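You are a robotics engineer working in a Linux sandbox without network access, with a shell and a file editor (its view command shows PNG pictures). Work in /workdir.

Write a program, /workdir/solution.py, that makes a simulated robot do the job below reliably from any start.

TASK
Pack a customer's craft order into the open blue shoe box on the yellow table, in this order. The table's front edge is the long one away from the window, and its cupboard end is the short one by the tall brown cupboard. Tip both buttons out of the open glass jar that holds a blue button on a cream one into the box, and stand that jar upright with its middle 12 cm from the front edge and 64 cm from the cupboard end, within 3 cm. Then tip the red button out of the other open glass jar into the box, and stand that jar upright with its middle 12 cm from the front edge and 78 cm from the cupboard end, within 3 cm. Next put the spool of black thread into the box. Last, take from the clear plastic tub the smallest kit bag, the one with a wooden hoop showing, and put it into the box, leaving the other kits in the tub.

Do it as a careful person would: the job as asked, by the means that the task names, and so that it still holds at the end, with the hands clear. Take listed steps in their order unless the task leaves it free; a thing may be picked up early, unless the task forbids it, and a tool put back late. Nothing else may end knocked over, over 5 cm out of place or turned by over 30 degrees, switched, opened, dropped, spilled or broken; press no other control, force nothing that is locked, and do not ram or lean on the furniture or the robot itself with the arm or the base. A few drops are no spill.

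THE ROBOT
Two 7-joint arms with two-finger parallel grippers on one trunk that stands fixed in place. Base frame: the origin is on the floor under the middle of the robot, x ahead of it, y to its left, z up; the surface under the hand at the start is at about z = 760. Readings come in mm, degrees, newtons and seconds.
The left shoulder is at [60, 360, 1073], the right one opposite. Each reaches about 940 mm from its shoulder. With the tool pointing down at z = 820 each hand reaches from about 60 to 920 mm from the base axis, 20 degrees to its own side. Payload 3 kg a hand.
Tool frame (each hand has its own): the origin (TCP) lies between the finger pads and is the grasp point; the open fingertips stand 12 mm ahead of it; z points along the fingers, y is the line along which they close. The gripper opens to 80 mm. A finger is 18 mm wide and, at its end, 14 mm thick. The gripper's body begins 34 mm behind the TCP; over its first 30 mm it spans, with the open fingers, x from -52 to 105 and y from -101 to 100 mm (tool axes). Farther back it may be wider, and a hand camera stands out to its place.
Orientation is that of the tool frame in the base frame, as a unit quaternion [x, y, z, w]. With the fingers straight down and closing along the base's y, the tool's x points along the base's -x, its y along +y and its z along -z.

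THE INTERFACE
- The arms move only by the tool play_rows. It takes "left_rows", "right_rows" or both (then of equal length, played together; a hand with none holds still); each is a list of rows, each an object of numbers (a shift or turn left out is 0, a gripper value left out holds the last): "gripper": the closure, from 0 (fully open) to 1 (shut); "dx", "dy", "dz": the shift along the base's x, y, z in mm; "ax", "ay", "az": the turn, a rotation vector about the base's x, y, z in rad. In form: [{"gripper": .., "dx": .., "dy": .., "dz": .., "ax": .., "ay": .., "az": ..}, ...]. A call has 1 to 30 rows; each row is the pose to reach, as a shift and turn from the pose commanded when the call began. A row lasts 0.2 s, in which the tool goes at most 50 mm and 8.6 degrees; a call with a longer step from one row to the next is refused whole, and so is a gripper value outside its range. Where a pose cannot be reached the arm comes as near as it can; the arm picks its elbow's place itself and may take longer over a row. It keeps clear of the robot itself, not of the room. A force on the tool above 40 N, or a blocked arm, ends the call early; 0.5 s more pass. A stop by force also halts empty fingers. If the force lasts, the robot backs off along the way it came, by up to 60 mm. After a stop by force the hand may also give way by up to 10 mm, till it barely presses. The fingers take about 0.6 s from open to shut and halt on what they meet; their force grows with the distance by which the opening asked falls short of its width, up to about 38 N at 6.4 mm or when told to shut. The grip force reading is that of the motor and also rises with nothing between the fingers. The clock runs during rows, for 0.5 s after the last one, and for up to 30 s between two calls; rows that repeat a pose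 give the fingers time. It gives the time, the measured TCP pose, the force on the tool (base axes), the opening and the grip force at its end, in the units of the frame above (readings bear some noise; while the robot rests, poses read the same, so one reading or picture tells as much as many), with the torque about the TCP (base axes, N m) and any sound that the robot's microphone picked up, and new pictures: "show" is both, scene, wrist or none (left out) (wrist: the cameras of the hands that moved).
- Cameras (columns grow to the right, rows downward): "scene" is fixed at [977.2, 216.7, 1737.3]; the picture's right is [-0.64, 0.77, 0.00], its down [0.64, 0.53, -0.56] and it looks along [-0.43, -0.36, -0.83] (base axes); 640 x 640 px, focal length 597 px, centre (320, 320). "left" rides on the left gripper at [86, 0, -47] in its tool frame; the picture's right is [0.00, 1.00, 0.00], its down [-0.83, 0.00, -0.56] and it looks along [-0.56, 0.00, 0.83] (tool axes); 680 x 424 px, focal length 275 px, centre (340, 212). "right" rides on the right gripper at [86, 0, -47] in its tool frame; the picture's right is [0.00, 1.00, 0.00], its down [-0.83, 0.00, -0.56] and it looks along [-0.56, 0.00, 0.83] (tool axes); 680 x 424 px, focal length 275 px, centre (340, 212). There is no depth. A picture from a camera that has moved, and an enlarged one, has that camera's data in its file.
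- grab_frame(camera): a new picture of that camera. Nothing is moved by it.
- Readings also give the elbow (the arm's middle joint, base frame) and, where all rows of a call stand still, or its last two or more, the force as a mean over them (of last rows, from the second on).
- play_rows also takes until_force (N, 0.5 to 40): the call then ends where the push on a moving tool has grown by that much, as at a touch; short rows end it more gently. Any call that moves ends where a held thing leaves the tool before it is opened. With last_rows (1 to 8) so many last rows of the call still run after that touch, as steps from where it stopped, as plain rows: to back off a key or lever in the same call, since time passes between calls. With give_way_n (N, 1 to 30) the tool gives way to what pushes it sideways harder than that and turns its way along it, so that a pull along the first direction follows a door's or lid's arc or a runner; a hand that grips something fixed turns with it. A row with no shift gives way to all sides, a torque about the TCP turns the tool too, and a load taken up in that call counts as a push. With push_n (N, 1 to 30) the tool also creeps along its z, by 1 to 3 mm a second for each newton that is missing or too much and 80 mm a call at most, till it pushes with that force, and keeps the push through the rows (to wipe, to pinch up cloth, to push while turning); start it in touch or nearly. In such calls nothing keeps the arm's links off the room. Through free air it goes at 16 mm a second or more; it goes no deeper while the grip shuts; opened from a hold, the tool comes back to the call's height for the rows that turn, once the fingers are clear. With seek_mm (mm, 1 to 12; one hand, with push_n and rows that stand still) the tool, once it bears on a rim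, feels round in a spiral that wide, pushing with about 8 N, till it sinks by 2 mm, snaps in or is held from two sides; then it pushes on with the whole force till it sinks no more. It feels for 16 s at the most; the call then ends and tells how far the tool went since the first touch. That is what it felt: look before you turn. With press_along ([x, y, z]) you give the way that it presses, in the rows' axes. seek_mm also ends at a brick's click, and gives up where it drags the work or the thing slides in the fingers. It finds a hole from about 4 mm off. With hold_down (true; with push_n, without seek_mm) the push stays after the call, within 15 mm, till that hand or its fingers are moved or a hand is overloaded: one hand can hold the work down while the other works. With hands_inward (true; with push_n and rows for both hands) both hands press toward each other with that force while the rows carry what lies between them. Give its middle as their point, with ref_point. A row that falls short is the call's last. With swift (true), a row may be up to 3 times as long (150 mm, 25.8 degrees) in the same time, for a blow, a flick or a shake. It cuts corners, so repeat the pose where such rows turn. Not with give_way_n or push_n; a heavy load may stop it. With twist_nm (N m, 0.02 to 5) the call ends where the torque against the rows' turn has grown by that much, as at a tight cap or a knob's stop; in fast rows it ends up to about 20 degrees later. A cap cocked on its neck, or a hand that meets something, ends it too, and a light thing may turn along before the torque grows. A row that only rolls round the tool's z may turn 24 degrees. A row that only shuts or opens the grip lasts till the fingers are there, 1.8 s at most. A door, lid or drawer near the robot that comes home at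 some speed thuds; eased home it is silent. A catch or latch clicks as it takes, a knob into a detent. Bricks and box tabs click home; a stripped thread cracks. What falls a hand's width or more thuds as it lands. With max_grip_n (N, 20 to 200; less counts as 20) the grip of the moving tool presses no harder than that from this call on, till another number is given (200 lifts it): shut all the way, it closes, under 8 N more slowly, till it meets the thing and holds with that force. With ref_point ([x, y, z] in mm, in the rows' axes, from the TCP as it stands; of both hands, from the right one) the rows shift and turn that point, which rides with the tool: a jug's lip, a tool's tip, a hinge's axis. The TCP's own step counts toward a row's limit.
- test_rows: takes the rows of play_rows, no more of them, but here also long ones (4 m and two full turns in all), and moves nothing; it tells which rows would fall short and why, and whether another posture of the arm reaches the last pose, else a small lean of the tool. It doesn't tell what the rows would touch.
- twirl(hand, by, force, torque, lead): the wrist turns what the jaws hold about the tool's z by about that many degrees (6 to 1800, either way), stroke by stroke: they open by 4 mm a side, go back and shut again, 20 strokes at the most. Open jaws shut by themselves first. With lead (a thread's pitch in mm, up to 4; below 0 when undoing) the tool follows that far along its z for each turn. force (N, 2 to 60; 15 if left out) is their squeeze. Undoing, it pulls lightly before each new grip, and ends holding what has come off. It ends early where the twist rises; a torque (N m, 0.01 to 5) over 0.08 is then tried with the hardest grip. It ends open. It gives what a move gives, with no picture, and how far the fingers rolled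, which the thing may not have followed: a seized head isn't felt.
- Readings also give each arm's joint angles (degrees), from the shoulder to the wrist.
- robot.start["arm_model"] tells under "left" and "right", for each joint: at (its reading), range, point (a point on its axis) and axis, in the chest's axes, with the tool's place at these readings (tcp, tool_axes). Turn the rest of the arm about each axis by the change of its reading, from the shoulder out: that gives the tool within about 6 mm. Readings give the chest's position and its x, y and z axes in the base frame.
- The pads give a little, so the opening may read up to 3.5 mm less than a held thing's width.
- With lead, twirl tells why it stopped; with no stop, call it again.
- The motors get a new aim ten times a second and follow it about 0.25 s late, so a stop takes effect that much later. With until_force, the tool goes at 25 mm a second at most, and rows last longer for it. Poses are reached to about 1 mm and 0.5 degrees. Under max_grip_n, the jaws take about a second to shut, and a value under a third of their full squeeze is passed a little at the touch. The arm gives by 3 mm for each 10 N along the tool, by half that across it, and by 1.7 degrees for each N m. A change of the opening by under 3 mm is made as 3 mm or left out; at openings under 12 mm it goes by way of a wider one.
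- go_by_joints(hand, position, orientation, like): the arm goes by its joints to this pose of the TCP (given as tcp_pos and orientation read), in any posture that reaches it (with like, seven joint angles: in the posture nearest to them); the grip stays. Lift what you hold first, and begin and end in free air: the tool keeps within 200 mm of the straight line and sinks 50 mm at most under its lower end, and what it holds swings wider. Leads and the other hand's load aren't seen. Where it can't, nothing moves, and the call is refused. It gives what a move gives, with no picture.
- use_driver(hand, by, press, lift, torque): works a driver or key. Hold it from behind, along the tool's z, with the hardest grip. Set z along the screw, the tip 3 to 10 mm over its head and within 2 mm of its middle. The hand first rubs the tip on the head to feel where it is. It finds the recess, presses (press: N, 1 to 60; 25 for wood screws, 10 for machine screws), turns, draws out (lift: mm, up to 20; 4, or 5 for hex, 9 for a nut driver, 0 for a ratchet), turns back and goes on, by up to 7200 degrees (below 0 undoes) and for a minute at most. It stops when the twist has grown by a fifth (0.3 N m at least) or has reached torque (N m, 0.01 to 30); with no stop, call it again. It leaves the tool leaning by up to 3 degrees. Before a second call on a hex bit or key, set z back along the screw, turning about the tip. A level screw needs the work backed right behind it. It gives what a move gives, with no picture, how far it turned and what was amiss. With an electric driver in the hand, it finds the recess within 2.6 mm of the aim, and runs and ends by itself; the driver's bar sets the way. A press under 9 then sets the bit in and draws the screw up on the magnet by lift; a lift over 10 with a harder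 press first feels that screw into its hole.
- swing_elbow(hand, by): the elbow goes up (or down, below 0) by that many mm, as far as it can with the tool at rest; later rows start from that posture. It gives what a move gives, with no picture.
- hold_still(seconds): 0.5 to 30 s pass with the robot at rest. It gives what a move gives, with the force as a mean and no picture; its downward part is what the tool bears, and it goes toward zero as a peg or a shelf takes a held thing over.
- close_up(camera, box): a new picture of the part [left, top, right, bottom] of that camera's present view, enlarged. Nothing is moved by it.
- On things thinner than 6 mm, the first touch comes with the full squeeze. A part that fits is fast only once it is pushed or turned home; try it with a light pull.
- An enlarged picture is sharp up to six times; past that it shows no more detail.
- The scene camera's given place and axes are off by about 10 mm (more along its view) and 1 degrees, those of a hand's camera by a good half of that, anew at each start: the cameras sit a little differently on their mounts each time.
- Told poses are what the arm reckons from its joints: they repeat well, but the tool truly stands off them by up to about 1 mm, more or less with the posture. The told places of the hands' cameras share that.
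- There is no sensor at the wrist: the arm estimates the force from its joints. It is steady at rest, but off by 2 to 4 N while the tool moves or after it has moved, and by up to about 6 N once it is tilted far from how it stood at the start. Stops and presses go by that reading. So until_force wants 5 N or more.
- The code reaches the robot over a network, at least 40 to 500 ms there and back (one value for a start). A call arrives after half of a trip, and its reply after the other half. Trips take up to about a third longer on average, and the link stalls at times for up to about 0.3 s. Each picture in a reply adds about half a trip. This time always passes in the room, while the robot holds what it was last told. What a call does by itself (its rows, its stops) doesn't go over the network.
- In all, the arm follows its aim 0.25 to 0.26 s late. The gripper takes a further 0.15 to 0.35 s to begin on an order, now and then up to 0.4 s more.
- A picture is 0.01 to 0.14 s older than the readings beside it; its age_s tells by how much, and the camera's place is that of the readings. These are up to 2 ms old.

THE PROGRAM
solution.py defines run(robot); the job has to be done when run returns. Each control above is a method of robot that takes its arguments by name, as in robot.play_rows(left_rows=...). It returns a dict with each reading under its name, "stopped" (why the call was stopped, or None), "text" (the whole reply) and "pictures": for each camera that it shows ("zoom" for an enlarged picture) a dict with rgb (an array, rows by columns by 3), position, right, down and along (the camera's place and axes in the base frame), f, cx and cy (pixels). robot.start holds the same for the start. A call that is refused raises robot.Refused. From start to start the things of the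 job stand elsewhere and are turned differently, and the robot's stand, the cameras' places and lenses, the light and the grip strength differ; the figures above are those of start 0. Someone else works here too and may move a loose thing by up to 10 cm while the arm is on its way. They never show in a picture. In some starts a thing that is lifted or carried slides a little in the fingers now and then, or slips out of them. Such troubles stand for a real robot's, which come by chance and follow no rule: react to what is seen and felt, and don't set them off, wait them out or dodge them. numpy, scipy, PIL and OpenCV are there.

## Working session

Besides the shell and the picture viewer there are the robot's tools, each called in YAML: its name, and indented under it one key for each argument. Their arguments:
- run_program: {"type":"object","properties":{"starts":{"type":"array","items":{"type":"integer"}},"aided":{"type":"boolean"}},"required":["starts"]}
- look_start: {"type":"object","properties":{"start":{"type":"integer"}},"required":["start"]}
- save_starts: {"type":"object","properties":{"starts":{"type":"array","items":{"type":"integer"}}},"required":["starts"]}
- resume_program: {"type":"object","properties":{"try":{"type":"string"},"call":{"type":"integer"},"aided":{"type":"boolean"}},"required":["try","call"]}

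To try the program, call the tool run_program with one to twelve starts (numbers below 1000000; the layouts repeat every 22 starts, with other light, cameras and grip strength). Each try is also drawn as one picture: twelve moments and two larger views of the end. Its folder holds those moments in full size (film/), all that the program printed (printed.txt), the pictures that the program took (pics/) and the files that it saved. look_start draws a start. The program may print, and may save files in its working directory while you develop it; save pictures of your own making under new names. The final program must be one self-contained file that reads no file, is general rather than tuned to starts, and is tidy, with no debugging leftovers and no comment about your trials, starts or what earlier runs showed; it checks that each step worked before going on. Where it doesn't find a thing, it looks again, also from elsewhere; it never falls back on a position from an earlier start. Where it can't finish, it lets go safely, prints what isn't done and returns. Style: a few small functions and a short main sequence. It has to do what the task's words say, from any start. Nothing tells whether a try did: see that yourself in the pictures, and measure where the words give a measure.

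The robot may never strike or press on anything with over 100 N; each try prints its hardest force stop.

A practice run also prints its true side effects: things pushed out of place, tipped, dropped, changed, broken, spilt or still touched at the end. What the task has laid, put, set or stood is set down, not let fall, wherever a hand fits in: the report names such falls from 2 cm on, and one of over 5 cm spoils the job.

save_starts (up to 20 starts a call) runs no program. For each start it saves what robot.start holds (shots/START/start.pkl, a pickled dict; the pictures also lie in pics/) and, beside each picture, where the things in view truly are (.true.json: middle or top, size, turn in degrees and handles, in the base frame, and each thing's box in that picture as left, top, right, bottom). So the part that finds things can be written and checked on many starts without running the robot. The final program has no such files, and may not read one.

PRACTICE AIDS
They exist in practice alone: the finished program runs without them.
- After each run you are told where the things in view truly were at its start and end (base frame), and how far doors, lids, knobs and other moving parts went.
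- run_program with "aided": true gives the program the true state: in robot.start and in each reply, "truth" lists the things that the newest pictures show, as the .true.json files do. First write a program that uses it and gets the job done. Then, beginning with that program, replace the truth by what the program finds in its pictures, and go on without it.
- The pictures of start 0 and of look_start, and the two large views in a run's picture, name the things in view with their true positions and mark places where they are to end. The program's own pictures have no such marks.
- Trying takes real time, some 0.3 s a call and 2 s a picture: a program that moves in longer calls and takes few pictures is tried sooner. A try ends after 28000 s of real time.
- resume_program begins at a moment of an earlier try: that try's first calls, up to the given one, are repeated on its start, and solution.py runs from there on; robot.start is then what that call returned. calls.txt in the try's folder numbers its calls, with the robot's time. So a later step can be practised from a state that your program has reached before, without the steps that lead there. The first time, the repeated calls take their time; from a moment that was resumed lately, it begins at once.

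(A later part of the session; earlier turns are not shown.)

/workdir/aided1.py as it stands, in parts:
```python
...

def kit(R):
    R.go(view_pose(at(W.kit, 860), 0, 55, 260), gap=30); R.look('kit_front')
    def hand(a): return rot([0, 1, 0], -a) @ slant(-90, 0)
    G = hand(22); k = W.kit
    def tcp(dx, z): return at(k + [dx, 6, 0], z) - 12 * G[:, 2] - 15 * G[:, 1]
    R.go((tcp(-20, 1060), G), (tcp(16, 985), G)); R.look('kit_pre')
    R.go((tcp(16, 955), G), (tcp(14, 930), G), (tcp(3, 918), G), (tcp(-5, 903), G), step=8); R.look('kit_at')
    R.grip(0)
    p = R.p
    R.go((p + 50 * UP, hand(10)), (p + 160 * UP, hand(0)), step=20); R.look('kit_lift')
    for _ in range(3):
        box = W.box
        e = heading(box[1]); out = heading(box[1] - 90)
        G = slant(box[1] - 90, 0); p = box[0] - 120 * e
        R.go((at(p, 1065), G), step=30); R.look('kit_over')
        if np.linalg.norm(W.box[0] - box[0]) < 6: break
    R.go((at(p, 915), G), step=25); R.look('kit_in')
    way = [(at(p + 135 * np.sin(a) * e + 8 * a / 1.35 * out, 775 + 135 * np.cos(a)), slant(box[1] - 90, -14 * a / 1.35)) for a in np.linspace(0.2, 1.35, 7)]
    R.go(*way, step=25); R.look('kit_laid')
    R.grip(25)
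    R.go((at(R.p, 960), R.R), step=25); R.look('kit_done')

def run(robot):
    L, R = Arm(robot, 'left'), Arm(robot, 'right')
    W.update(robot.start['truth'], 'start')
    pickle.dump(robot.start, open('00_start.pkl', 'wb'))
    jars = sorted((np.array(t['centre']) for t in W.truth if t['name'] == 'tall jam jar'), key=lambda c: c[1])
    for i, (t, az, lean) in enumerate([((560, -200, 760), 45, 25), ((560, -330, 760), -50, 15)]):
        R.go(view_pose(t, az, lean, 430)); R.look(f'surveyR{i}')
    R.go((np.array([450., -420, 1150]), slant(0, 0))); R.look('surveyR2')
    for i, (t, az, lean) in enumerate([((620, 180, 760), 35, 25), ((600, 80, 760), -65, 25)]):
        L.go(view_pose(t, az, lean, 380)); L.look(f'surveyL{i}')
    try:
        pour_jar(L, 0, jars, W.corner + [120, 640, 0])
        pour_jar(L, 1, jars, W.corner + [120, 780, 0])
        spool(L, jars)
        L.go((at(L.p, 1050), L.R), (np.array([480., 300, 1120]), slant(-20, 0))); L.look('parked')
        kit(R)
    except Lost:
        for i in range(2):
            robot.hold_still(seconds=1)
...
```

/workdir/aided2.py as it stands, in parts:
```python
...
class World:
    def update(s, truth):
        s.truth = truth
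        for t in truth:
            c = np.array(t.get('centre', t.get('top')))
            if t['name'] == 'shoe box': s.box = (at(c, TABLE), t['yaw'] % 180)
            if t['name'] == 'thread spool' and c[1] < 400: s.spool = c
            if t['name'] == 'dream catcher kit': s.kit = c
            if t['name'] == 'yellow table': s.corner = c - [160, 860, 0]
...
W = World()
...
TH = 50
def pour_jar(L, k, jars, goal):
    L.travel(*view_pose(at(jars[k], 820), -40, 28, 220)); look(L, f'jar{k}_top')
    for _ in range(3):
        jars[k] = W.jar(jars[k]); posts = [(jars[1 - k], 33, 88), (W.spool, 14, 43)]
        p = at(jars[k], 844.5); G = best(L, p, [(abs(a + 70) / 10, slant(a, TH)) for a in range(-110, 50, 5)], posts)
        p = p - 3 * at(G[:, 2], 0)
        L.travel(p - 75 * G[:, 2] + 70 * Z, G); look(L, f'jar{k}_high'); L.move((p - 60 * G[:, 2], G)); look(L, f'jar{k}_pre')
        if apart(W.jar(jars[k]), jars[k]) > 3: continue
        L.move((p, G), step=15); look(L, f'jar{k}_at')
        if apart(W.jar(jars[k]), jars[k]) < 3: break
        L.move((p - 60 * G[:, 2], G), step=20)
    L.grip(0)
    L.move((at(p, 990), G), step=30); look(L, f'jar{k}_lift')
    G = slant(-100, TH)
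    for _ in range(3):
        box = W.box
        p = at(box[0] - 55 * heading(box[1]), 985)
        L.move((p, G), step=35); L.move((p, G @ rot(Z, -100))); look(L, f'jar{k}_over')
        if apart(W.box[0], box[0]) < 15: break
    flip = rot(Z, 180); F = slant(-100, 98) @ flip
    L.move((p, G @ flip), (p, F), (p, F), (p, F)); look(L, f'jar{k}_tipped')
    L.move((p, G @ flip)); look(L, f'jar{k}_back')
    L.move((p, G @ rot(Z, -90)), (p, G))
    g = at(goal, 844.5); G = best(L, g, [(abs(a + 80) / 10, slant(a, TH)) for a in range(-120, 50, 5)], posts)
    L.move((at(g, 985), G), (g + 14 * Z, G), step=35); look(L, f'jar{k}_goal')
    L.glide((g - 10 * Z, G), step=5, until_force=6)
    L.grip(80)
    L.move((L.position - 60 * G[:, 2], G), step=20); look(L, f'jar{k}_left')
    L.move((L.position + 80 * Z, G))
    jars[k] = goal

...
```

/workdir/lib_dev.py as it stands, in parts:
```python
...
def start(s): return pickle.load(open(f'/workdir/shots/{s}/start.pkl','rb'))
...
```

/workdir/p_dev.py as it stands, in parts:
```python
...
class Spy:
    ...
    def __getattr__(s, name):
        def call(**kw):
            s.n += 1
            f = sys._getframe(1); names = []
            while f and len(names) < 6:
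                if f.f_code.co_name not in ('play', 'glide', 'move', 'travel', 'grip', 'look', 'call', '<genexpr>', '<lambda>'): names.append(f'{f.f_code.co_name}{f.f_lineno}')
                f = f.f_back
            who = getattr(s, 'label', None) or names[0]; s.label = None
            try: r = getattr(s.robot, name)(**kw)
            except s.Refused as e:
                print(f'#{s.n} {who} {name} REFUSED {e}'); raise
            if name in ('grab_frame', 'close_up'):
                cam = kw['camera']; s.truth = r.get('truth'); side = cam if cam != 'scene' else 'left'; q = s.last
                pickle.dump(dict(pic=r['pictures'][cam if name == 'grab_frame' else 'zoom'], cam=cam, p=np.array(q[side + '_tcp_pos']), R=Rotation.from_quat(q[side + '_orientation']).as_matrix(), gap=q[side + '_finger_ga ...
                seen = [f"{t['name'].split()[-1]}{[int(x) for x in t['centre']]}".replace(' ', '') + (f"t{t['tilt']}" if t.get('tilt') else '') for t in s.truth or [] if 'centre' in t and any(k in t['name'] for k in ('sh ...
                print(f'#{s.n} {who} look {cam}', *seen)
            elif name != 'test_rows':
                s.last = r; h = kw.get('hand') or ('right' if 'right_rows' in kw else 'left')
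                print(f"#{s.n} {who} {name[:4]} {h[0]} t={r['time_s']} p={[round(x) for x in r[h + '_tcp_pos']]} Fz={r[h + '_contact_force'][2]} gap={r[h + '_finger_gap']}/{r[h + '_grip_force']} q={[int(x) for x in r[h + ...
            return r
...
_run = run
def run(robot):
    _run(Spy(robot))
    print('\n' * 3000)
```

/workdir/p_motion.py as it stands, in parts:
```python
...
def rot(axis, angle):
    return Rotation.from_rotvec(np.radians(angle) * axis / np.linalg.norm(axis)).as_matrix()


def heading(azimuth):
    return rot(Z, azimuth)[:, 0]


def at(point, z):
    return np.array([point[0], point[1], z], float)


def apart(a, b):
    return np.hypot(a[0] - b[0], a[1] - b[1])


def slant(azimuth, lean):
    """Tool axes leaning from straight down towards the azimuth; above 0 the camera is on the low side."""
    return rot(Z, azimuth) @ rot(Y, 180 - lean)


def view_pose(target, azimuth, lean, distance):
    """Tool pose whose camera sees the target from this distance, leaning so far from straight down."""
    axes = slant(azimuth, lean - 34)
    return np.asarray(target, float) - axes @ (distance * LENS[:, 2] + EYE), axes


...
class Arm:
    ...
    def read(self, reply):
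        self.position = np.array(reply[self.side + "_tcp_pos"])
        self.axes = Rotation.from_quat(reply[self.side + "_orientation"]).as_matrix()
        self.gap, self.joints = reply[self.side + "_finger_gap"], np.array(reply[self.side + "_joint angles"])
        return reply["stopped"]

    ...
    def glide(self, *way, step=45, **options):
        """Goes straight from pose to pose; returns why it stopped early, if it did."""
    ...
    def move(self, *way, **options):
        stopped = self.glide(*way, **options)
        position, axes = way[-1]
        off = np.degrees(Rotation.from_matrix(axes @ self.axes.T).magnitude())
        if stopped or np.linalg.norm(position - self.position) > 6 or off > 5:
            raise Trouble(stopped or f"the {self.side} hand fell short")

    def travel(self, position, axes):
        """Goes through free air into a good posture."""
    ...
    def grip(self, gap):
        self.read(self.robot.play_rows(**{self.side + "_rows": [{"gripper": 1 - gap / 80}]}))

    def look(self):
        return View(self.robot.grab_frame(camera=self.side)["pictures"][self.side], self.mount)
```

View /workdir/v/a.png

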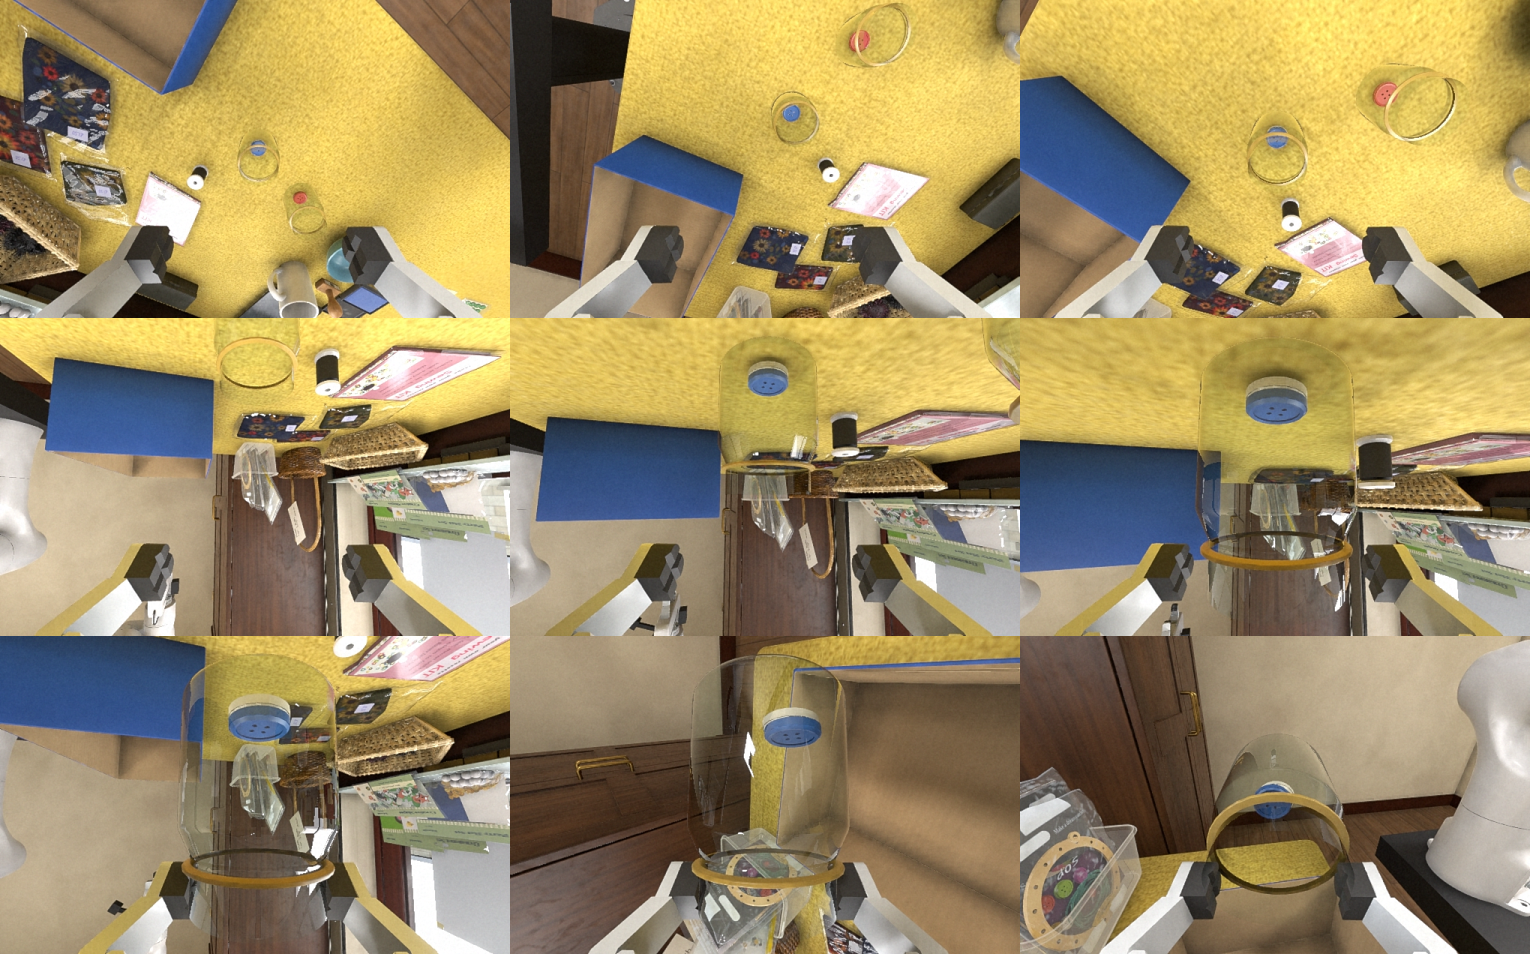

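```bash
cd /workdir
python3 - <<'E'
s=open('aided2.py').read()
a=s.index("    flip = rot(Z, 180)"); b=s.index("    g = at(goal, 844.5)")
s=s[:a]+'''    L.move(*[(p, tipped(r)) for r in (100, 130, 160, 160, 160, 160)]); look(L, f'jar{k}_tipped')
    L.move(*[(p, tipped(r)) for r in (130, 100, 80, 60, 30, 0)]); look(L, f'jar{k}_back')
'''+s[b:]
s=s.replace("L.move((p, G), step=35); L.move((p, G @ rot(Z, -100))); look(L, f'jar{k}_over')","L.move((p, G), step=35); look(L, f'jar{k}_over')")
s=s.replace("    L.move(*[(p, tipped(r)) for r in (100,","    L.move(*[(p, tipped(r)) for r in (30, 60, 80)]); look(L, f'jar{k}_side')\n    L.move(*[(p, tipped(r)) for r in (100,")
s=s.replace("TH = 50\n","TH = 50\ndef tipped(roll):\n    lean = min(100, np.degrees(np.arctan2(np.tan(np.radians(TH)), np.cos(np.radians(roll)))))\n    return slant(-100, lean) @ rot(Z, -roll)\n")
s=s.replace("def pour_jar(L, k, jars, goal):\n","def pour_jar(L, k, jars, goal):\n    L.grip(80)\n")
s=s.replace("p = at(jars[k], 844.5)","p = at(jars[k], 843)").replace("g = at(goal, 844.5)","g = at(goal, 843)").replace("p = p - 3 * at(G[:, 2], 0)","p = p - 2 * at(G[:, 2], 0)")
a=s.index("def run(robot):")
s=s[:a]+'''def kit(R):
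    R.travel(*view_pose(at(W.kit, 860), 0, 55, 270)); R.grip(42); look(R, 'kit_front2')
    def hand(a): return rot(Y, -a) @ slant(-90, 0)
    G = hand(22)
    for _ in range(3):
        k = W.kit
        def tcp(dx, z): return at(k + [dx, 6, 0], z) - 12 * G[:, 2] - 21 * G[:, 1]
        R.travel(tcp(-20, 1060), G); R.move((tcp(16, 985), G)); look(R, 'kit_pre')
        if apart(k, W.kit) < 4: break
    R.move((tcp(16, 955), G), (tcp(14, 930), G), (tcp(3, 918), G), (tcp(-5, 903), G), step=8); look(R, 'kit_at')
    R.grip(0)
    p = R.position
    R.move((p + 50 * Z, hand(10)), (p + 160 * Z, hand(0)), step=20); look(R, 'kit_lift')
    for _ in range(3):
        box = W.box
        e = heading(box[1]); out = heading(box[1] - 90)
        G = slant(box[1] - 90, 0); p = box[0] - 120 * e
        R.move((at(p, 1065), G), step=30); look(R, 'kit_over')
        if np.linalg.norm(W.box[0] - box[0]) < 6: break
    R.move((at(p, 915), G), step=25); look(R, 'kit_in')
    way = [(at(p + 135 * np.sin(a) * e + 8 * a / 1.35 * out, 775 + 135 * np.cos(a)), slant(box[1] - 90, -14 * a / 1.35)) for a in np.linspace(0.2, 1.35, 7)]
    R.move(*way, step=25); look(R, 'kit_laid')
    R.grip(25)
    R.move((at(R.position, 960), R.axes), step=25); look(R, 'kit_done')
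    R.travel(*view_pose(at(box[0], 780), 0, 5, 380)); look(R, 'kit_end')

def attempt(arm, step, *args):
    for _ in range(3):
        try: return step(arm, *args)
        except Trouble as e:
            print('TROUBLE', e)
            look(arm, 'lost'); arm.robot.hold_still(seconds=1)
            arm.glide((arm.position + 80 * Z, arm.axes)); arm.travel(*view_pose(at(arm.position, 800), -40, 25, 300)); look(arm, 'lost2')
            if arm.gap > 1: return

def run(robot):
    L, R = Arm(robot, 'left'), Arm(robot, 'right')
    W.update(robot.start['truth'])
    jars = sorted((np.array(t['centre']) for t in W.truth if t['name'] == 'tall jam jar'), key=lambda c: c[1])
    for i, (t, az, lean) in enumerate([((560, -200, 760), 45, 25), ((560, -330, 760), -50, 15)]):
        R.move(view_pose(t, az, lean, 430)); look(R, f'surveyR{i}')
    R.move(view_pose(at(W.kit, 860), 0, 55, 270)); look(R, 'kit_front')
    R.move((np.array([450., -420, 1150]), slant(0, 0))); look(R, 'surveyR2')
    for i, (t, az, lean) in enumerate([((620, 180, 760), 35, 25), ((600, 80, 760), -65, 25)]):
        L.move(view_pose(t, az, lean, 380)); look(L, f'surveyL{i}')
    attempt(L, pour_jar, 0, jars, W.corner + [120, 640, 0])
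    attempt(L, pour_jar, 1, jars, W.corner + [120, 780, 0])
    attempt(L, spool, jars)
    L.travel(*view_pose(at(W.box[0], 780), -60, 10, 330)); look(L, 'box_in')
    L.travel(np.array([500., 270, 1170]), slant(0, 0)); look(L, 'parkL')
    attempt(R, kit)
    look(L, 'endS', 'scene')
'''
open('aided3.py','w').write(s)
d=open('p_dev.py').read()
d=d.replace("""                print(f'#{s.n} {who} look {cam}', *seen)""","""                seen, s.seen = [x for x in seen if x not in getattr(s, 'seen', set())], getattr(s, 'seen', set()) | set(seen)
                p, A = np.array(q[side + '_tcp_pos']), Rotation.from_quat(q[side + '_orientation']).as_matrix()
                held = [f"HELD{((t['centre'] - p) @ A).round().astype(int).tolist()}".replace(' ', '') for t in s.truth or [] if any(k in t['name'] for k in ('jam jar', 'thread spool', 'dream')) and np.linalg.norm(t['centre'] - p) < 110 and q[side + '_grip_force'] > 8]
                print(f'#{s.n} {who} look {cam}', *seen, *held)""")
d=d.replace("who = getattr(s, 'label', None) or names[0]; s.label = None","who = s.__dict__.get('label') or names[0]; s.label = None").replace("getattr(s, 'seen', set())","s.__dict__.get('seen', set())")
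open('p_dev.py','w').write(d)
E
cat p_motion.py aided3.py p_dev.py > solution.py; python3 -c "import solution"
```

```text
(no output)
```

run_program:
  starts: [1,3,4,5,6,7,8,9]
  aided: true

```text
start 1: the program ran to its end; ended at 161 s after 111 calls; force stops 0; side effects: none; picture: runs/009_start1/film.png
truly, at the start (base frame, mm): tall jam jar middle [600.0, 170.0, 804.0], turned -90.0 degrees; shoe box middle [480.0, -130.0, 818.0], turned -90.0 degrees; coat button middle [600.0, 170.0, 771.0], turned -90.0 degrees; yellow table top [500.0, 370.0, 760.0], turned -90.0 degrees; tall jam jar middle [640.0, 300.0, 804.0], turned -90.0 degrees; coat button middle [640.0, 300.0, 766.0], turned -90.0 degrees; thread spool middle [703.0, 111.0, 781.0], turned 113.0 degrees; stock shoe box top [480.0, -130.0, 764.0], turned -90.0 degrees; dream catcher kit middle [709.0, -364.0, 860.0], turned -90.0 degrees
truly, at the end (base frame, mm): tall jam jar middle [461.0, 148.0, 804.0], turned -95.0 degrees; shoe box middle [480.0, -130.0, 818.0], turned -90.0 degrees; coat button middle [540.0, 1.0, 766.0], turned 27.0 degrees; coat button middle [544.0, -172.0, 766.0], turned -162.0 degrees; yellow table top [500.0, 370.0, 760.0], turned -90.0 degrees; tall jam jar middle [461.0, 288.0, 804.0], turned -100.0 degrees; coat button middle [520.0, -195.0, 766.0], turned 45.0 degrees; thread spool middle [484.0, -61.0, 785.0], turned 128.0 degrees; stock shoe box top [480.0, -130.0, 764.0], turned -90.0 degrees; dream catcher kit middle [472.0, -172.0, 784.0]; navy fabric pack middle [713.0, -118.0, 773.0], turned -85.0 degrees; colouring kit middle [763.0, -333.0, 891.0], turned -91.0 degrees; scratch art kit middle [735.0, -367.0, 866.0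]; lolly stick kit middle [780.0, -370.0, 871.0], turned -89.0 degrees; clear plastic tub middle [733.0, -366.0, 809.0], turned -90.0 degrees
truly, parts that move: button tin lid turns from 0 (shut) to 110 (open) degrees: -0 at the start, -0 to -0 on the way, -0 at the end

start 3: the program crashed; ended at 111 s after 81 calls; force stops 0; side effects: spool is still touched; picture: runs/009_start3/film.png
truly, at the start (base frame, mm): tall jam jar middle [650.0, 120.0, 804.0], turned -90.0 degrees; shoe box middle [548.0, -211.0, 818.0], turned 90.0 degrees; coat button middle [650.0, 120.0, 771.0], turned -90.0 degrees; yellow table top [550.0, 320.0, 760.0], turned -90.0 degrees; tall jam jar middle [690.0, 250.0, 804.0], turned -90.0 degrees; coat button middle [690.0, 250.0, 766.0], turned -90.0 degrees; thread spool middle [712.0, 50.0, 781.0], turned 129.0 degrees; stock shoe box top [548.0, -211.0, 764.0], turned 90.0 degrees; dream catcher kit middle [759.0, -414.0, 860.0], turned -90.0 degrees
truly, at the end (base frame, mm): tall jam jar middle [511.0, 98.0, 804.0], turned -95.0 degrees; shoe box middle [548.0, -211.0, 818.0], turned 90.0 degrees; coat button middle [607.0, -289.0, 766.0], turned -147.0 degrees; coat button middle [618.0, -187.0, 766.0], turned -77.0 degrees; yellow table top [550.0, 320.0, 760.0], turned -90.0 degrees; tall jam jar middle [510.0, 240.0, 804.0], turned -96.0 degrees; coat button middle [589.0, -202.0, 778.0], turned 82.0 degrees; thread spool middle [671.0, 83.0, 1004.0], turned 124.0 degrees; stock shoe box top [548.0, -211.0, 764.0], turned 90.0 degrees; dream catcher kit middle [759.0, -414.0, 860.0], turned -90.0 degrees; pink sewing kit middle [877.0, 54.0, 764.0], turned -90.0 degrees; navy fabric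 pack middle [763.0, -168.0, 773.0], turned -85.0 degrees; olive fabric pack middle [915.0, -83.0, 766.0], turned -68.0 degrees; bead mug middle [870.0, 360.0, 807.0], turned -90.0 degrees; weighing bowl middle [735.0, 430.0, 783.0], turned -90.0 degrees; scratch art kit middle [784.0, -418.0, 867.0], turned -91.0 degrees
truly, parts that move: kitchen scale tare button slides from 0 (shut) to 2 (open) mm: -0 at the start, -0 to -0 on the way, -0 at the end; button tin lid turns from 0 (shut) to 110 (open) degrees: -0 at the start, -0 to -0 on the way, -0 at the end
]
   clear 91 cost 0.0
#60 pour_jar231 play l t=86.6 p=[510,240,856] Fz=-8.4 gap=53.7/24.9 q=[-7,13,10,142,80,46,-147] 
#61 jar1_goal look left jar[510,239,814]t1 HELD[32,0,28]
#62 pour_jar232 play l t=88.1 p=[510,241,847] Fz=-6.7 gap=53.7/25.5 q=[-7,14,10,142,80,46,-148] stopped in row 4 (left hand): the force on the tool changed by as much as was asked; the commanded p
#63 pour_jar233 play l t=89.3 p=[510,241,847] Fz=-6.8 gap=79.6/0.0 q=[-7,14,10,142,80,46,-148] 
#64 pour_jar234 play l t=90.7 p=[502,285,886] Fz=-6.3 gap=79.6/0.0 q=[-11,7,7,145,72,51,-144] 
#65 jar1_left look left jar[510,240,804]
#66 pour_jar235 play l t=91.8 p=[503,286,966] Fz=-7.4 gap=79.6/0.0 q=[-11,-4,6,146,65,58,-132] 
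#67 spool239 go_b l t=95.7 p=[668,75,951] Fz=0.6 gap=79.6/0.0 q=[20,27,5,98,-2,53,-3] 
#68 spool239 play l t=96.8 p=[668,75,950] Fz=0.5 gap=59.6/0.0 q=[20,27,5,98,-2,53,-3] 
#69 spool_top look left
   clear 22 cost 8.083333333333334
#70 spool243 go_b l t=99.2 p=[712,50,962] Fz=0.9 gap=59.6/0.0 q=[23,52,3,51,-2,92,1] 
#71 spool243 play l t=100.4 p=[711,50,843] Fz=2.0 gap=59.6/0.1 q=[23,59,3,57,-3,79,1] 
#72 spool_pre look left
#73 spool245 play l t=101.9 p=[712,50,792] Fz=2.3 gap=59.6/0.1 q=[23,64,3,55,-3,76,1] 
#74 spool_at look left
#75 spool246 play l t=103.7 p=[712,50,791] Fz=1.8 gap=16.3/30.8 q=[23,64,3,55,-3,75,1] 
#76 spool246 play l t=105.7 p=[711,50,980] Fz=0.0 gap=16.1/30.6 q=[23,52,4,49,-3,94,1] 
TROUBLE the left hand cannot reach there
#77 lost look left spool[708,51,973]t6 HELD[2,0,8]
#78 attempt290 hold l t=107.4 p=[712,50,980] Fz=0.3 gap=16.1/30.6 q=[23,52,4,49,-3,94,1] 
#79 attempt291 play l t=108.7 p=[711,50,1040] Fz=0.0 gap=16.1/30.8 q=[24,62,3,22,-2,111,0] 
#80 attempt291 go_b l t=111.2 p=[672,82,1012] Fz=0.2 gap=16.1/30.7 q=[23,30,1,82,-3,76,-13] 
#81 lost2 look left spool[671,83,1004] HELD[0,0,8]
Traceback (most recent call last):
  File "solution.py", line 344, in run
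    _run(Spy(robot))
    ~~~~^^^^^^^^^^^^
  File "solution.py", line 307, in run
    L.travel(*view_pose(at(W.box[0], 780), -60, 10, 330)); look(L, 'box_in')
    ~~~~~~~~^^^^^^^^^^^^^^^^^^^^^^^^^^^^^^^^^^^^^^^^^^^^^
  File "solution.py", line 150, in travel
    raise Trouble(f"the {self.side} hand cannot reach there")
<run_path>.Trouble: the left hand cannot reach there

start 4: the program ran to its end; ended at 155 s after 111 calls; force stops 0; side effects: dream catcher kit was let fall 3 cm into its place; picture: runs/009_start4/film.png
truly, at the start (base frame, mm): tall jam jar middle [650.0, 220.0, 804.0], turned -90.0 degrees; shoe box middle [525.0, -42.0, 818.0], turned 92.0 degrees; coat button middle [650.0, 220.0, 771.0], turned -90.0 degrees; yellow table top [550.0, 420.0, 760.0], turned -90.0 degrees; tall jam jar middle [690.0, 350.0, 804.0], turned -90.0 degrees; coat button middle [690.0, 350.0, 766.0], turned -90.0 degrees; thread spool middle [696.0, 72.0, 781.0], turned -128.0 degrees; stock shoe box top [525.0, -42.0, 764.0], turned 92.0 degrees; dream catcher kit middle [759.0, -314.0, 860.0], turned -90.0 degrees
truly, at the end (base frame, mm): tall jam jar middle [511.0, 199.0, 804.0], turned -95.0 degrees; shoe box middle [525.0, -42.0, 818.0], turned 92.0 degrees; coat button middle [570.0, -52.0, 766.0], turned -29.0 degrees; coat button middle [543.0, -46.0, 766.0], turned -87.0 degrees; yellow table top [550.0, 420.0, 760.0], turned -90.0 degrees; tall jam jar middle [510.0, 339.0, 804.0], turned -100.0 degrees; coat button middle [503.0, -141.0, 766.0], turned -54.0 degrees; thread spool middle [531.0, 11.0, 788.0], turned -164.0 degrees; stock shoe box top [525.0, -42.0, 764.0], turned 92.0 degrees; dream catcher kit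 middle [523.0, 3.0, 814.0]; navy fabric pack middle [763.0, -68.0, 773.0], turned -85.0 degrees; colouring kit middle [813.0, -283.0, 891.0], turned -91.0 degrees; scratch art kit middle [786.0, -317.0, 866.0]
truly, parts that move: kitchen scale tare button slides from 0 (shut) to 2 (open) mm: -0 at the start, -0 to -0 on the way, -0 at the end

start 5: the program crashed; ended at 130 s after 86 calls; force stops 0; side effects: spool is still touched; picture: runs/009_start5/film.png
truly, at the start (base frame, mm): tall jam jar middle [650.0, 120.0, 804.0], turned -90.0 degrees; shoe box middle [512.0, -284.0, 818.0], turned 91.0 degrees; coat button middle [650.0, 120.0, 771.0], turned -90.0 degrees; coat button middle [650.0, 120.0, 766.0], turned -90.0 degrees; yellow table top [550.0, 320.0, 760.0], turned -90.0 degrees; tall jam jar middle [690.0, 250.0, 804.0], turned -90.0 degrees; coat button middle [690.0, 250.0, 766.0], turned -90.0 degrees; thread spool middle [728.0, -45.0, 781.0], turned -46.0 degrees; stock shoe box top [512.0, -284.0, 764.0], turned 91.0 degrees; dream catcher kit middle [759.0, -414.0, 860.0], turned -90.0 degrees; colouring kit middle [813.0, -384.0, 891.0], turned -91.0 degrees; scratch art kit middle [783.0, -418.0, 867.0], turned -91.0 degrees; handwritten price card middle [959.0, -453.0, 1021.0], turned -90.0 degrees; lolly stick kit middle [829.0, -420.0, 871.0], turned -89.0 degrees
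truly, at the end (base frame, mm): tall jam jar middle [511.0, 98.0, 804.0], turned -95.0 degrees; shoe box middle [512.0, -284.0, 818.0], turned 91.0 degrees; coat button middle [593.0, -278.0, 777.0], turned 6.0 degrees; coat button middle [599.0, -340.0, 778.0], turned -69.0 degrees; yellow table top [550.0, 320.0, 760.0], turned -90.0 degrees; tall jam jar middle [511.0, 239.0, 804.0], turned -100.0 degrees; coat button middle [454.0, -242.0, 766.0], turned 126.0 degrees; thread spool middle [528.0, -220.0, 978.0], turned -1.0 degrees; stock shoe box top [512.0, -284.0, 764.0], turned 91.0 degrees; dream catcher kit middle [759.0, -414.0, 860.0], turned -90.0 degrees; navy fabric pack middle [763.0, -168.0, 773.0], turned -85.0 degrees; colouring kit middle [813.0, -384.0, 891.0], turned -91.0 degrees; scratch art kit middle [783.0, -418.0, 867.0], turned -91.0 degrees; clear plastic tub middle [783.0, -417.0, 809.0], turned -90.0 degrees; lolly stick kit middle [829.0, -420.0, 871.0], turned -89.0 degrees; red fabric pack middle [875.0, -235.0, 766.0], turned -72.0 degrees
truly, parts that move: kitchen scale tare button slides from 0 (shut) to 2 (open) mm: -0 at the start, -0 to -0 on the way, -0 at the end; button tin lid turns from 0 (shut) to 110 (open) degrees: -0 at the start, -0 to -0 on the way, -0 at the end
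er exception occurred:

Traceback (most recent call last):
  File "solution.py", line 287, in attempt
    try: return step(arm, *args)
                ~~~~^^^^^^^^^^^^
  File "solution.py", line 252, in spool
    L.travel(at(p, 980), G); look(L, 'spool_over')
    ~~~~~~~~^^^^^^^^^^^^^^^
  File "solution.py", line 156, in travel
    return self.move((position, axes))
           ~~~~~~~~~^^^^^^^^^^^^^^^^^^
  File "solution.py", line 144, in move
    raise Trouble(stopped or f"the {self.side} hand fell short")
<run_path>.Trouble: the left hand fell short

During handling of the above exception, another exception occurred:

Traceback (most recent call last):
  File "solution.py", line 152, in travel
    stopped = self.read(self.robot.go_by_joints(
                        ~~~~~~~~~~~~~~~~~~~~~~~^
  File "solution.py", line 326, in call
    try: r = getattr(s.robot, name)(**kw)
             ~~~~~~~~~~~~~~~~~~~~~~^^^^^^
Refused: it found no way there; nothing moved

During handling of the above exception, another exception occurred:

Traceback (most recent call last):
  File "solution.py", line 344, in run
    _run(Spy(robot))
    ~~~~^^^^^^^^^^^^
  File "solution.py", line 306, in run
    attempt(L, spool, jars)
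    ~~~~~~~^^^^^^^^^^^^^^^^
  File "solution.py", line 291, in attempt
    arm.glide((arm.position + 80 * Z, arm.axes)); arm.travel(*view_pose(at(arm.position, 800), -40, 25, 300)); look(arm, 'lost2')
                                                  ~~~~~~~~~~^^^^^^^^^^^^^^^^^^^^^^^^^^^^^^^^^^^^^^^^^^^^^^^^^
  File "solution.py", line 156, in travel
    return self.move((position, axes))
           ~~~~~~~~~^^^^^^^^^^^^^^^^^^
  File "solution.py", line 144, in move
    raise Trouble(stopped or f"the {self.side} hand fell short")
<run_path>.Trouble: the left hand fell short

start 6: the program ran to its end; ended at 137 s after 101 calls; force stops 0; side effects: none; picture: runs/009_start6/film.png
truly, at the start (base frame, mm): tall jam jar middle [650.0, 120.0, 804.0], turned -90.0 degrees; shoe box middle [513.0, -143.0, 818.0], turned 69.0 degrees; coat button middle [650.0, 120.0, 771.0], turned -90.0 degrees; yellow table top [550.0, 320.0, 760.0], turned -90.0 degrees; tall jam jar middle [690.0, 250.0, 804.0], turned -90.0 degrees; coat button middle [690.0, 250.0, 766.0], turned -90.0 degrees; thread spool middle [754.0, 86.0, 781.0], turned -135.0 degrees; stock shoe box top [513.0, -143.0, 764.0], turned 69.0 degrees; dream catcher kit middle [759.0, -414.0, 860.0], turned -90.0 degrees; colouring kit middle [813.0, -384.0, 891.0], turned -91.0 degrees
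truly, at the end (base frame, mm): tall jam jar middle [510.0, 99.0, 804.0], turned -95.0 degrees; shoe box middle [513.0, -143.0, 818.0], turned 69.0 degrees; coat button middle [482.0, -198.0, 766.0], turned -24.0 degrees; coat button middle [464.0, -36.0, 778.0], turned -76.0 degrees; yellow table top [550.0, 320.0, 760.0], turned -90.0 degrees; tall jam jar middle [511.0, 238.0, 804.0], turned -100.0 degrees; coat button middle [595.0, -156.0, 778.0], turned 27.0 degrees; thread spool middle [754.0, 86.0, 781.0], turned -135.0 degrees; stock shoe box top [513.0, -143.0, 764.0], turned 69.0 degrees; dream catcher kit middle [764.0, -409.0, 858.0]; navy fabric pack middle [763.0, -168.0, 773.0], turned -85.0 degrees; colouring kit middle [813.0, -383.0, 891.0], turned -91.0 degrees; scratch art kit middle [786.0, -417.0, 866.0]
truly, parts that move: kitchen scale tare button slides from 0 (shut) to 2 (open) mm: -0 at the start, -0 to -0 on the way, -0 at the end; button tin lid turns from 0 (shut) to 110 (open) degrees: -0 at the start, -0 to -0 on the way, -0 at the end

start 7: the program ran to its end; ended at 180 s after 127 calls; force stops 0; side effects: none; picture: runs/009_start7/film.png
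truly, at the start (base frame, mm): tall jam jar middle [600.0, 220.0, 804.0], turned -90.0 degrees; shoe box middle [490.0, -38.0, 818.0], turned 92.0 degrees; coat button middle [600.0, 220.0, 771.0], turned -90.0 degrees; yellow table top [500.0, 420.0, 760.0], turned -90.0 degrees; tall jam jar middle [640.0, 350.0, 804.0], turned -90.0 degrees; coat button middle [640.0, 350.0, 766.0], turned -90.0 degrees; thread spool middle [687.0, 171.0, 781.0], turned 102.0 degrees; stock shoe box top [490.0, -38.0, 764.0], turned 92.0 degrees; dream catcher kit middle [709.0, -314.0, 860.0], turned -90.0 degrees
truly, at the end (base frame, mm): tall jam jar middle [460.0, 198.0, 804.0], turned -95.0 degrees; shoe box middle [490.0, -38.0, 818.0], turned 92.0 degrees; coat button middle [532.0, -98.0, 766.0], turned -61.0 degrees; coat button middle [578.0, -78.0, 778.0], turned -101.0 degrees; yellow table top [500.0, 420.0, 760.0], turned -90.0 degrees; tall jam jar middle [461.0, 335.0, 804.0], turned -95.0 degrees; coat button middle [552.0, -79.0, 769.0], turned -19.0 degrees; thread spool middle [493.0, 40.0, 785.0], turned 106.0 degrees; stock shoe box top [490.0, -38.0, 764.0], turned 92.0 degrees; dream catcher kit middle [485.0, -54.0, 776.0]; navy fabric pack middle [713.0, -68.0, 773.0], turned -85.0 degrees; colouring kit middle [763.0, -283.0, 891.0], turned -91.0 degrees; scratch art kit middle [736.0, -317.0, 866.0]; lolly stick kit middle [779.0, -320.0, 871.0], turned -89.0 degrees
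truly, parts that move: left stock cupboard door turns from 0 (shut) to 92 (open) degrees: 0 at the start, 0 to 0 on the way, 0 at the end; button tin lid turns from 0 (shut) to 110 (open) degrees: -0 at the start, -0 to -0 on the way, -0 at the end

start 8: the program ran to its end; ended at 220 s after 127 calls; force stops 0; side effects: none; picture: runs/009_start8/film.png
truly, at the start (base frame, mm): tall jam jar middle [650.0, 170.0, 804.0], turned -90.0 degrees; shoe box middle [530.0, -130.0, 818.0], turned -90.0 degrees; coat button middle [650.0, 170.0, 771.0], turned -90.0 degrees; yellow table top [550.0, 370.0, 760.0], turned -90.0 degrees; tall jam jar middle [690.0, 300.0, 804.0], turned -90.0 degrees; coat button middle [690.0, 300.0, 766.0], turned -90.0 degrees; thread spool middle [730.0, 149.0, 781.0], turned -137.0 degrees; stock shoe box top [530.0, -130.0, 764.0], turned -90.0 degrees; dream catcher kit middle [759.0, -364.0, 860.0], turned -90.0 degrees
truly, at the end (base frame, mm): tall jam jar middle [511.0, 149.0, 804.0], turned -95.0 degrees; shoe box middle [530.0, -130.0, 818.0], turned -90.0 degrees; coat button middle [578.0, -65.0, 766.0], turned -11.0 degrees; coat button middle [539.0, -181.0, 766.0], turned 165.0 degrees; yellow table top [550.0, 370.0, 760.0], turned -90.0 degrees; tall jam jar middle [510.0, 288.0, 804.0], turned -99.0 degrees; coat button middle [498.0, -178.0, 766.0], turned -133.0 degrees; thread spool middle [529.0, -51.0, 785.0], turned -119.0 degrees; stock shoe box top [530.0, -130.0, 764.0], turned -90.0 degrees; dream catcher kit middle [529.0, -149.0, 775.0]; navy fabric pack middle [763.0, -118.0, 773.0], turned -85.0 degrees; colouring kit middle [813.0, -333.0, 891.0], turned -91.0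 degrees; scratch art kit middle [786.0, -367.0, 866.0]; lolly stick kit middle [829.0, -370.0, 871.0], turned -89.0 degrees; clear plastic tub middle [783.0, -367.0, 809.0], turned -90.0 degrees
truly, parts that move: button tin lid turns from 0 (shut) to 110 (open) degrees: -0 at the start, -0 to -0 on the way, -0 at the end

start 9: the program ran to its end; ended at 172 s after 111 calls; force stops 0; side effects: none; picture: runs/009_start9/film.png
truly, at the start (base frame, mm): tall jam jar middle [700.0, 220.0, 804.0], turned -90.0 degrees; shoe box middle [581.0, -54.0, 818.0], turned 89.0 degrees; coat button middle [700.0, 220.0, 771.0], turned -90.0 degrees; yellow table top [600.0, 420.0, 760.0], turned -90.0 degrees; tall jam jar middle [740.0, 350.0, 804.0], turned -90.0 degrees; coat button middle [740.0, 350.0, 766.0], turned -90.0 degrees; thread spool middle [802.0, 193.0, 781.0], turned -12.0 degrees; stock shoe box top [581.0, -54.0, 764.0], turned 89.0 degrees; dream catcher kit middle [809.0, -314.0, 860.0], turned -90.0 degrees
truly, at the end (base frame, mm): tall jam jar middle [561.0, 198.0, 804.0], turned -95.0 degrees; shoe box middle [581.0, -54.0, 818.0], turned 89.0 degrees; coat button middle [616.0, -132.0, 766.0], turned 73.0 degrees; coat button middle [652.0, -33.0, 766.0], turned 134.0 degrees; yellow table top [600.0, 420.0, 760.0], turned -90.0 degrees; tall jam jar middle [561.0, 339.0, 804.0], turned -100.0 degrees; coat button middle [557.0, -112.0, 766.0], turned -59.0 degrees; thread spool middle [586.0, 16.0, 785.0], turned 58.0 degrees; stock shoe box top [581.0, -54.0, 764.0], turned 89.0 degrees; dream catcher kit middle [582.0, -80.0, 775.0]; navy fabric pack middle [813.0, -68.0, 773.0], turned -85.0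 degrees; colouring kit middle [863.0, -283.0, 891.0], turned -91.0 degrees; scratch art kit middle [836.0, -317.0, 866.0]; lolly stick kit middle [880.0, -320.0, 871.0], turned -89.0 degrees; clear plastic tub middle [833.0, -317.0, 809.0], turned -90.0 degrees
truly, parts that move: button tin lid turns from 0 (shut) to 110 (open) degrees: -0 at the start, -0 to -0 on the way, -0 at the end
```

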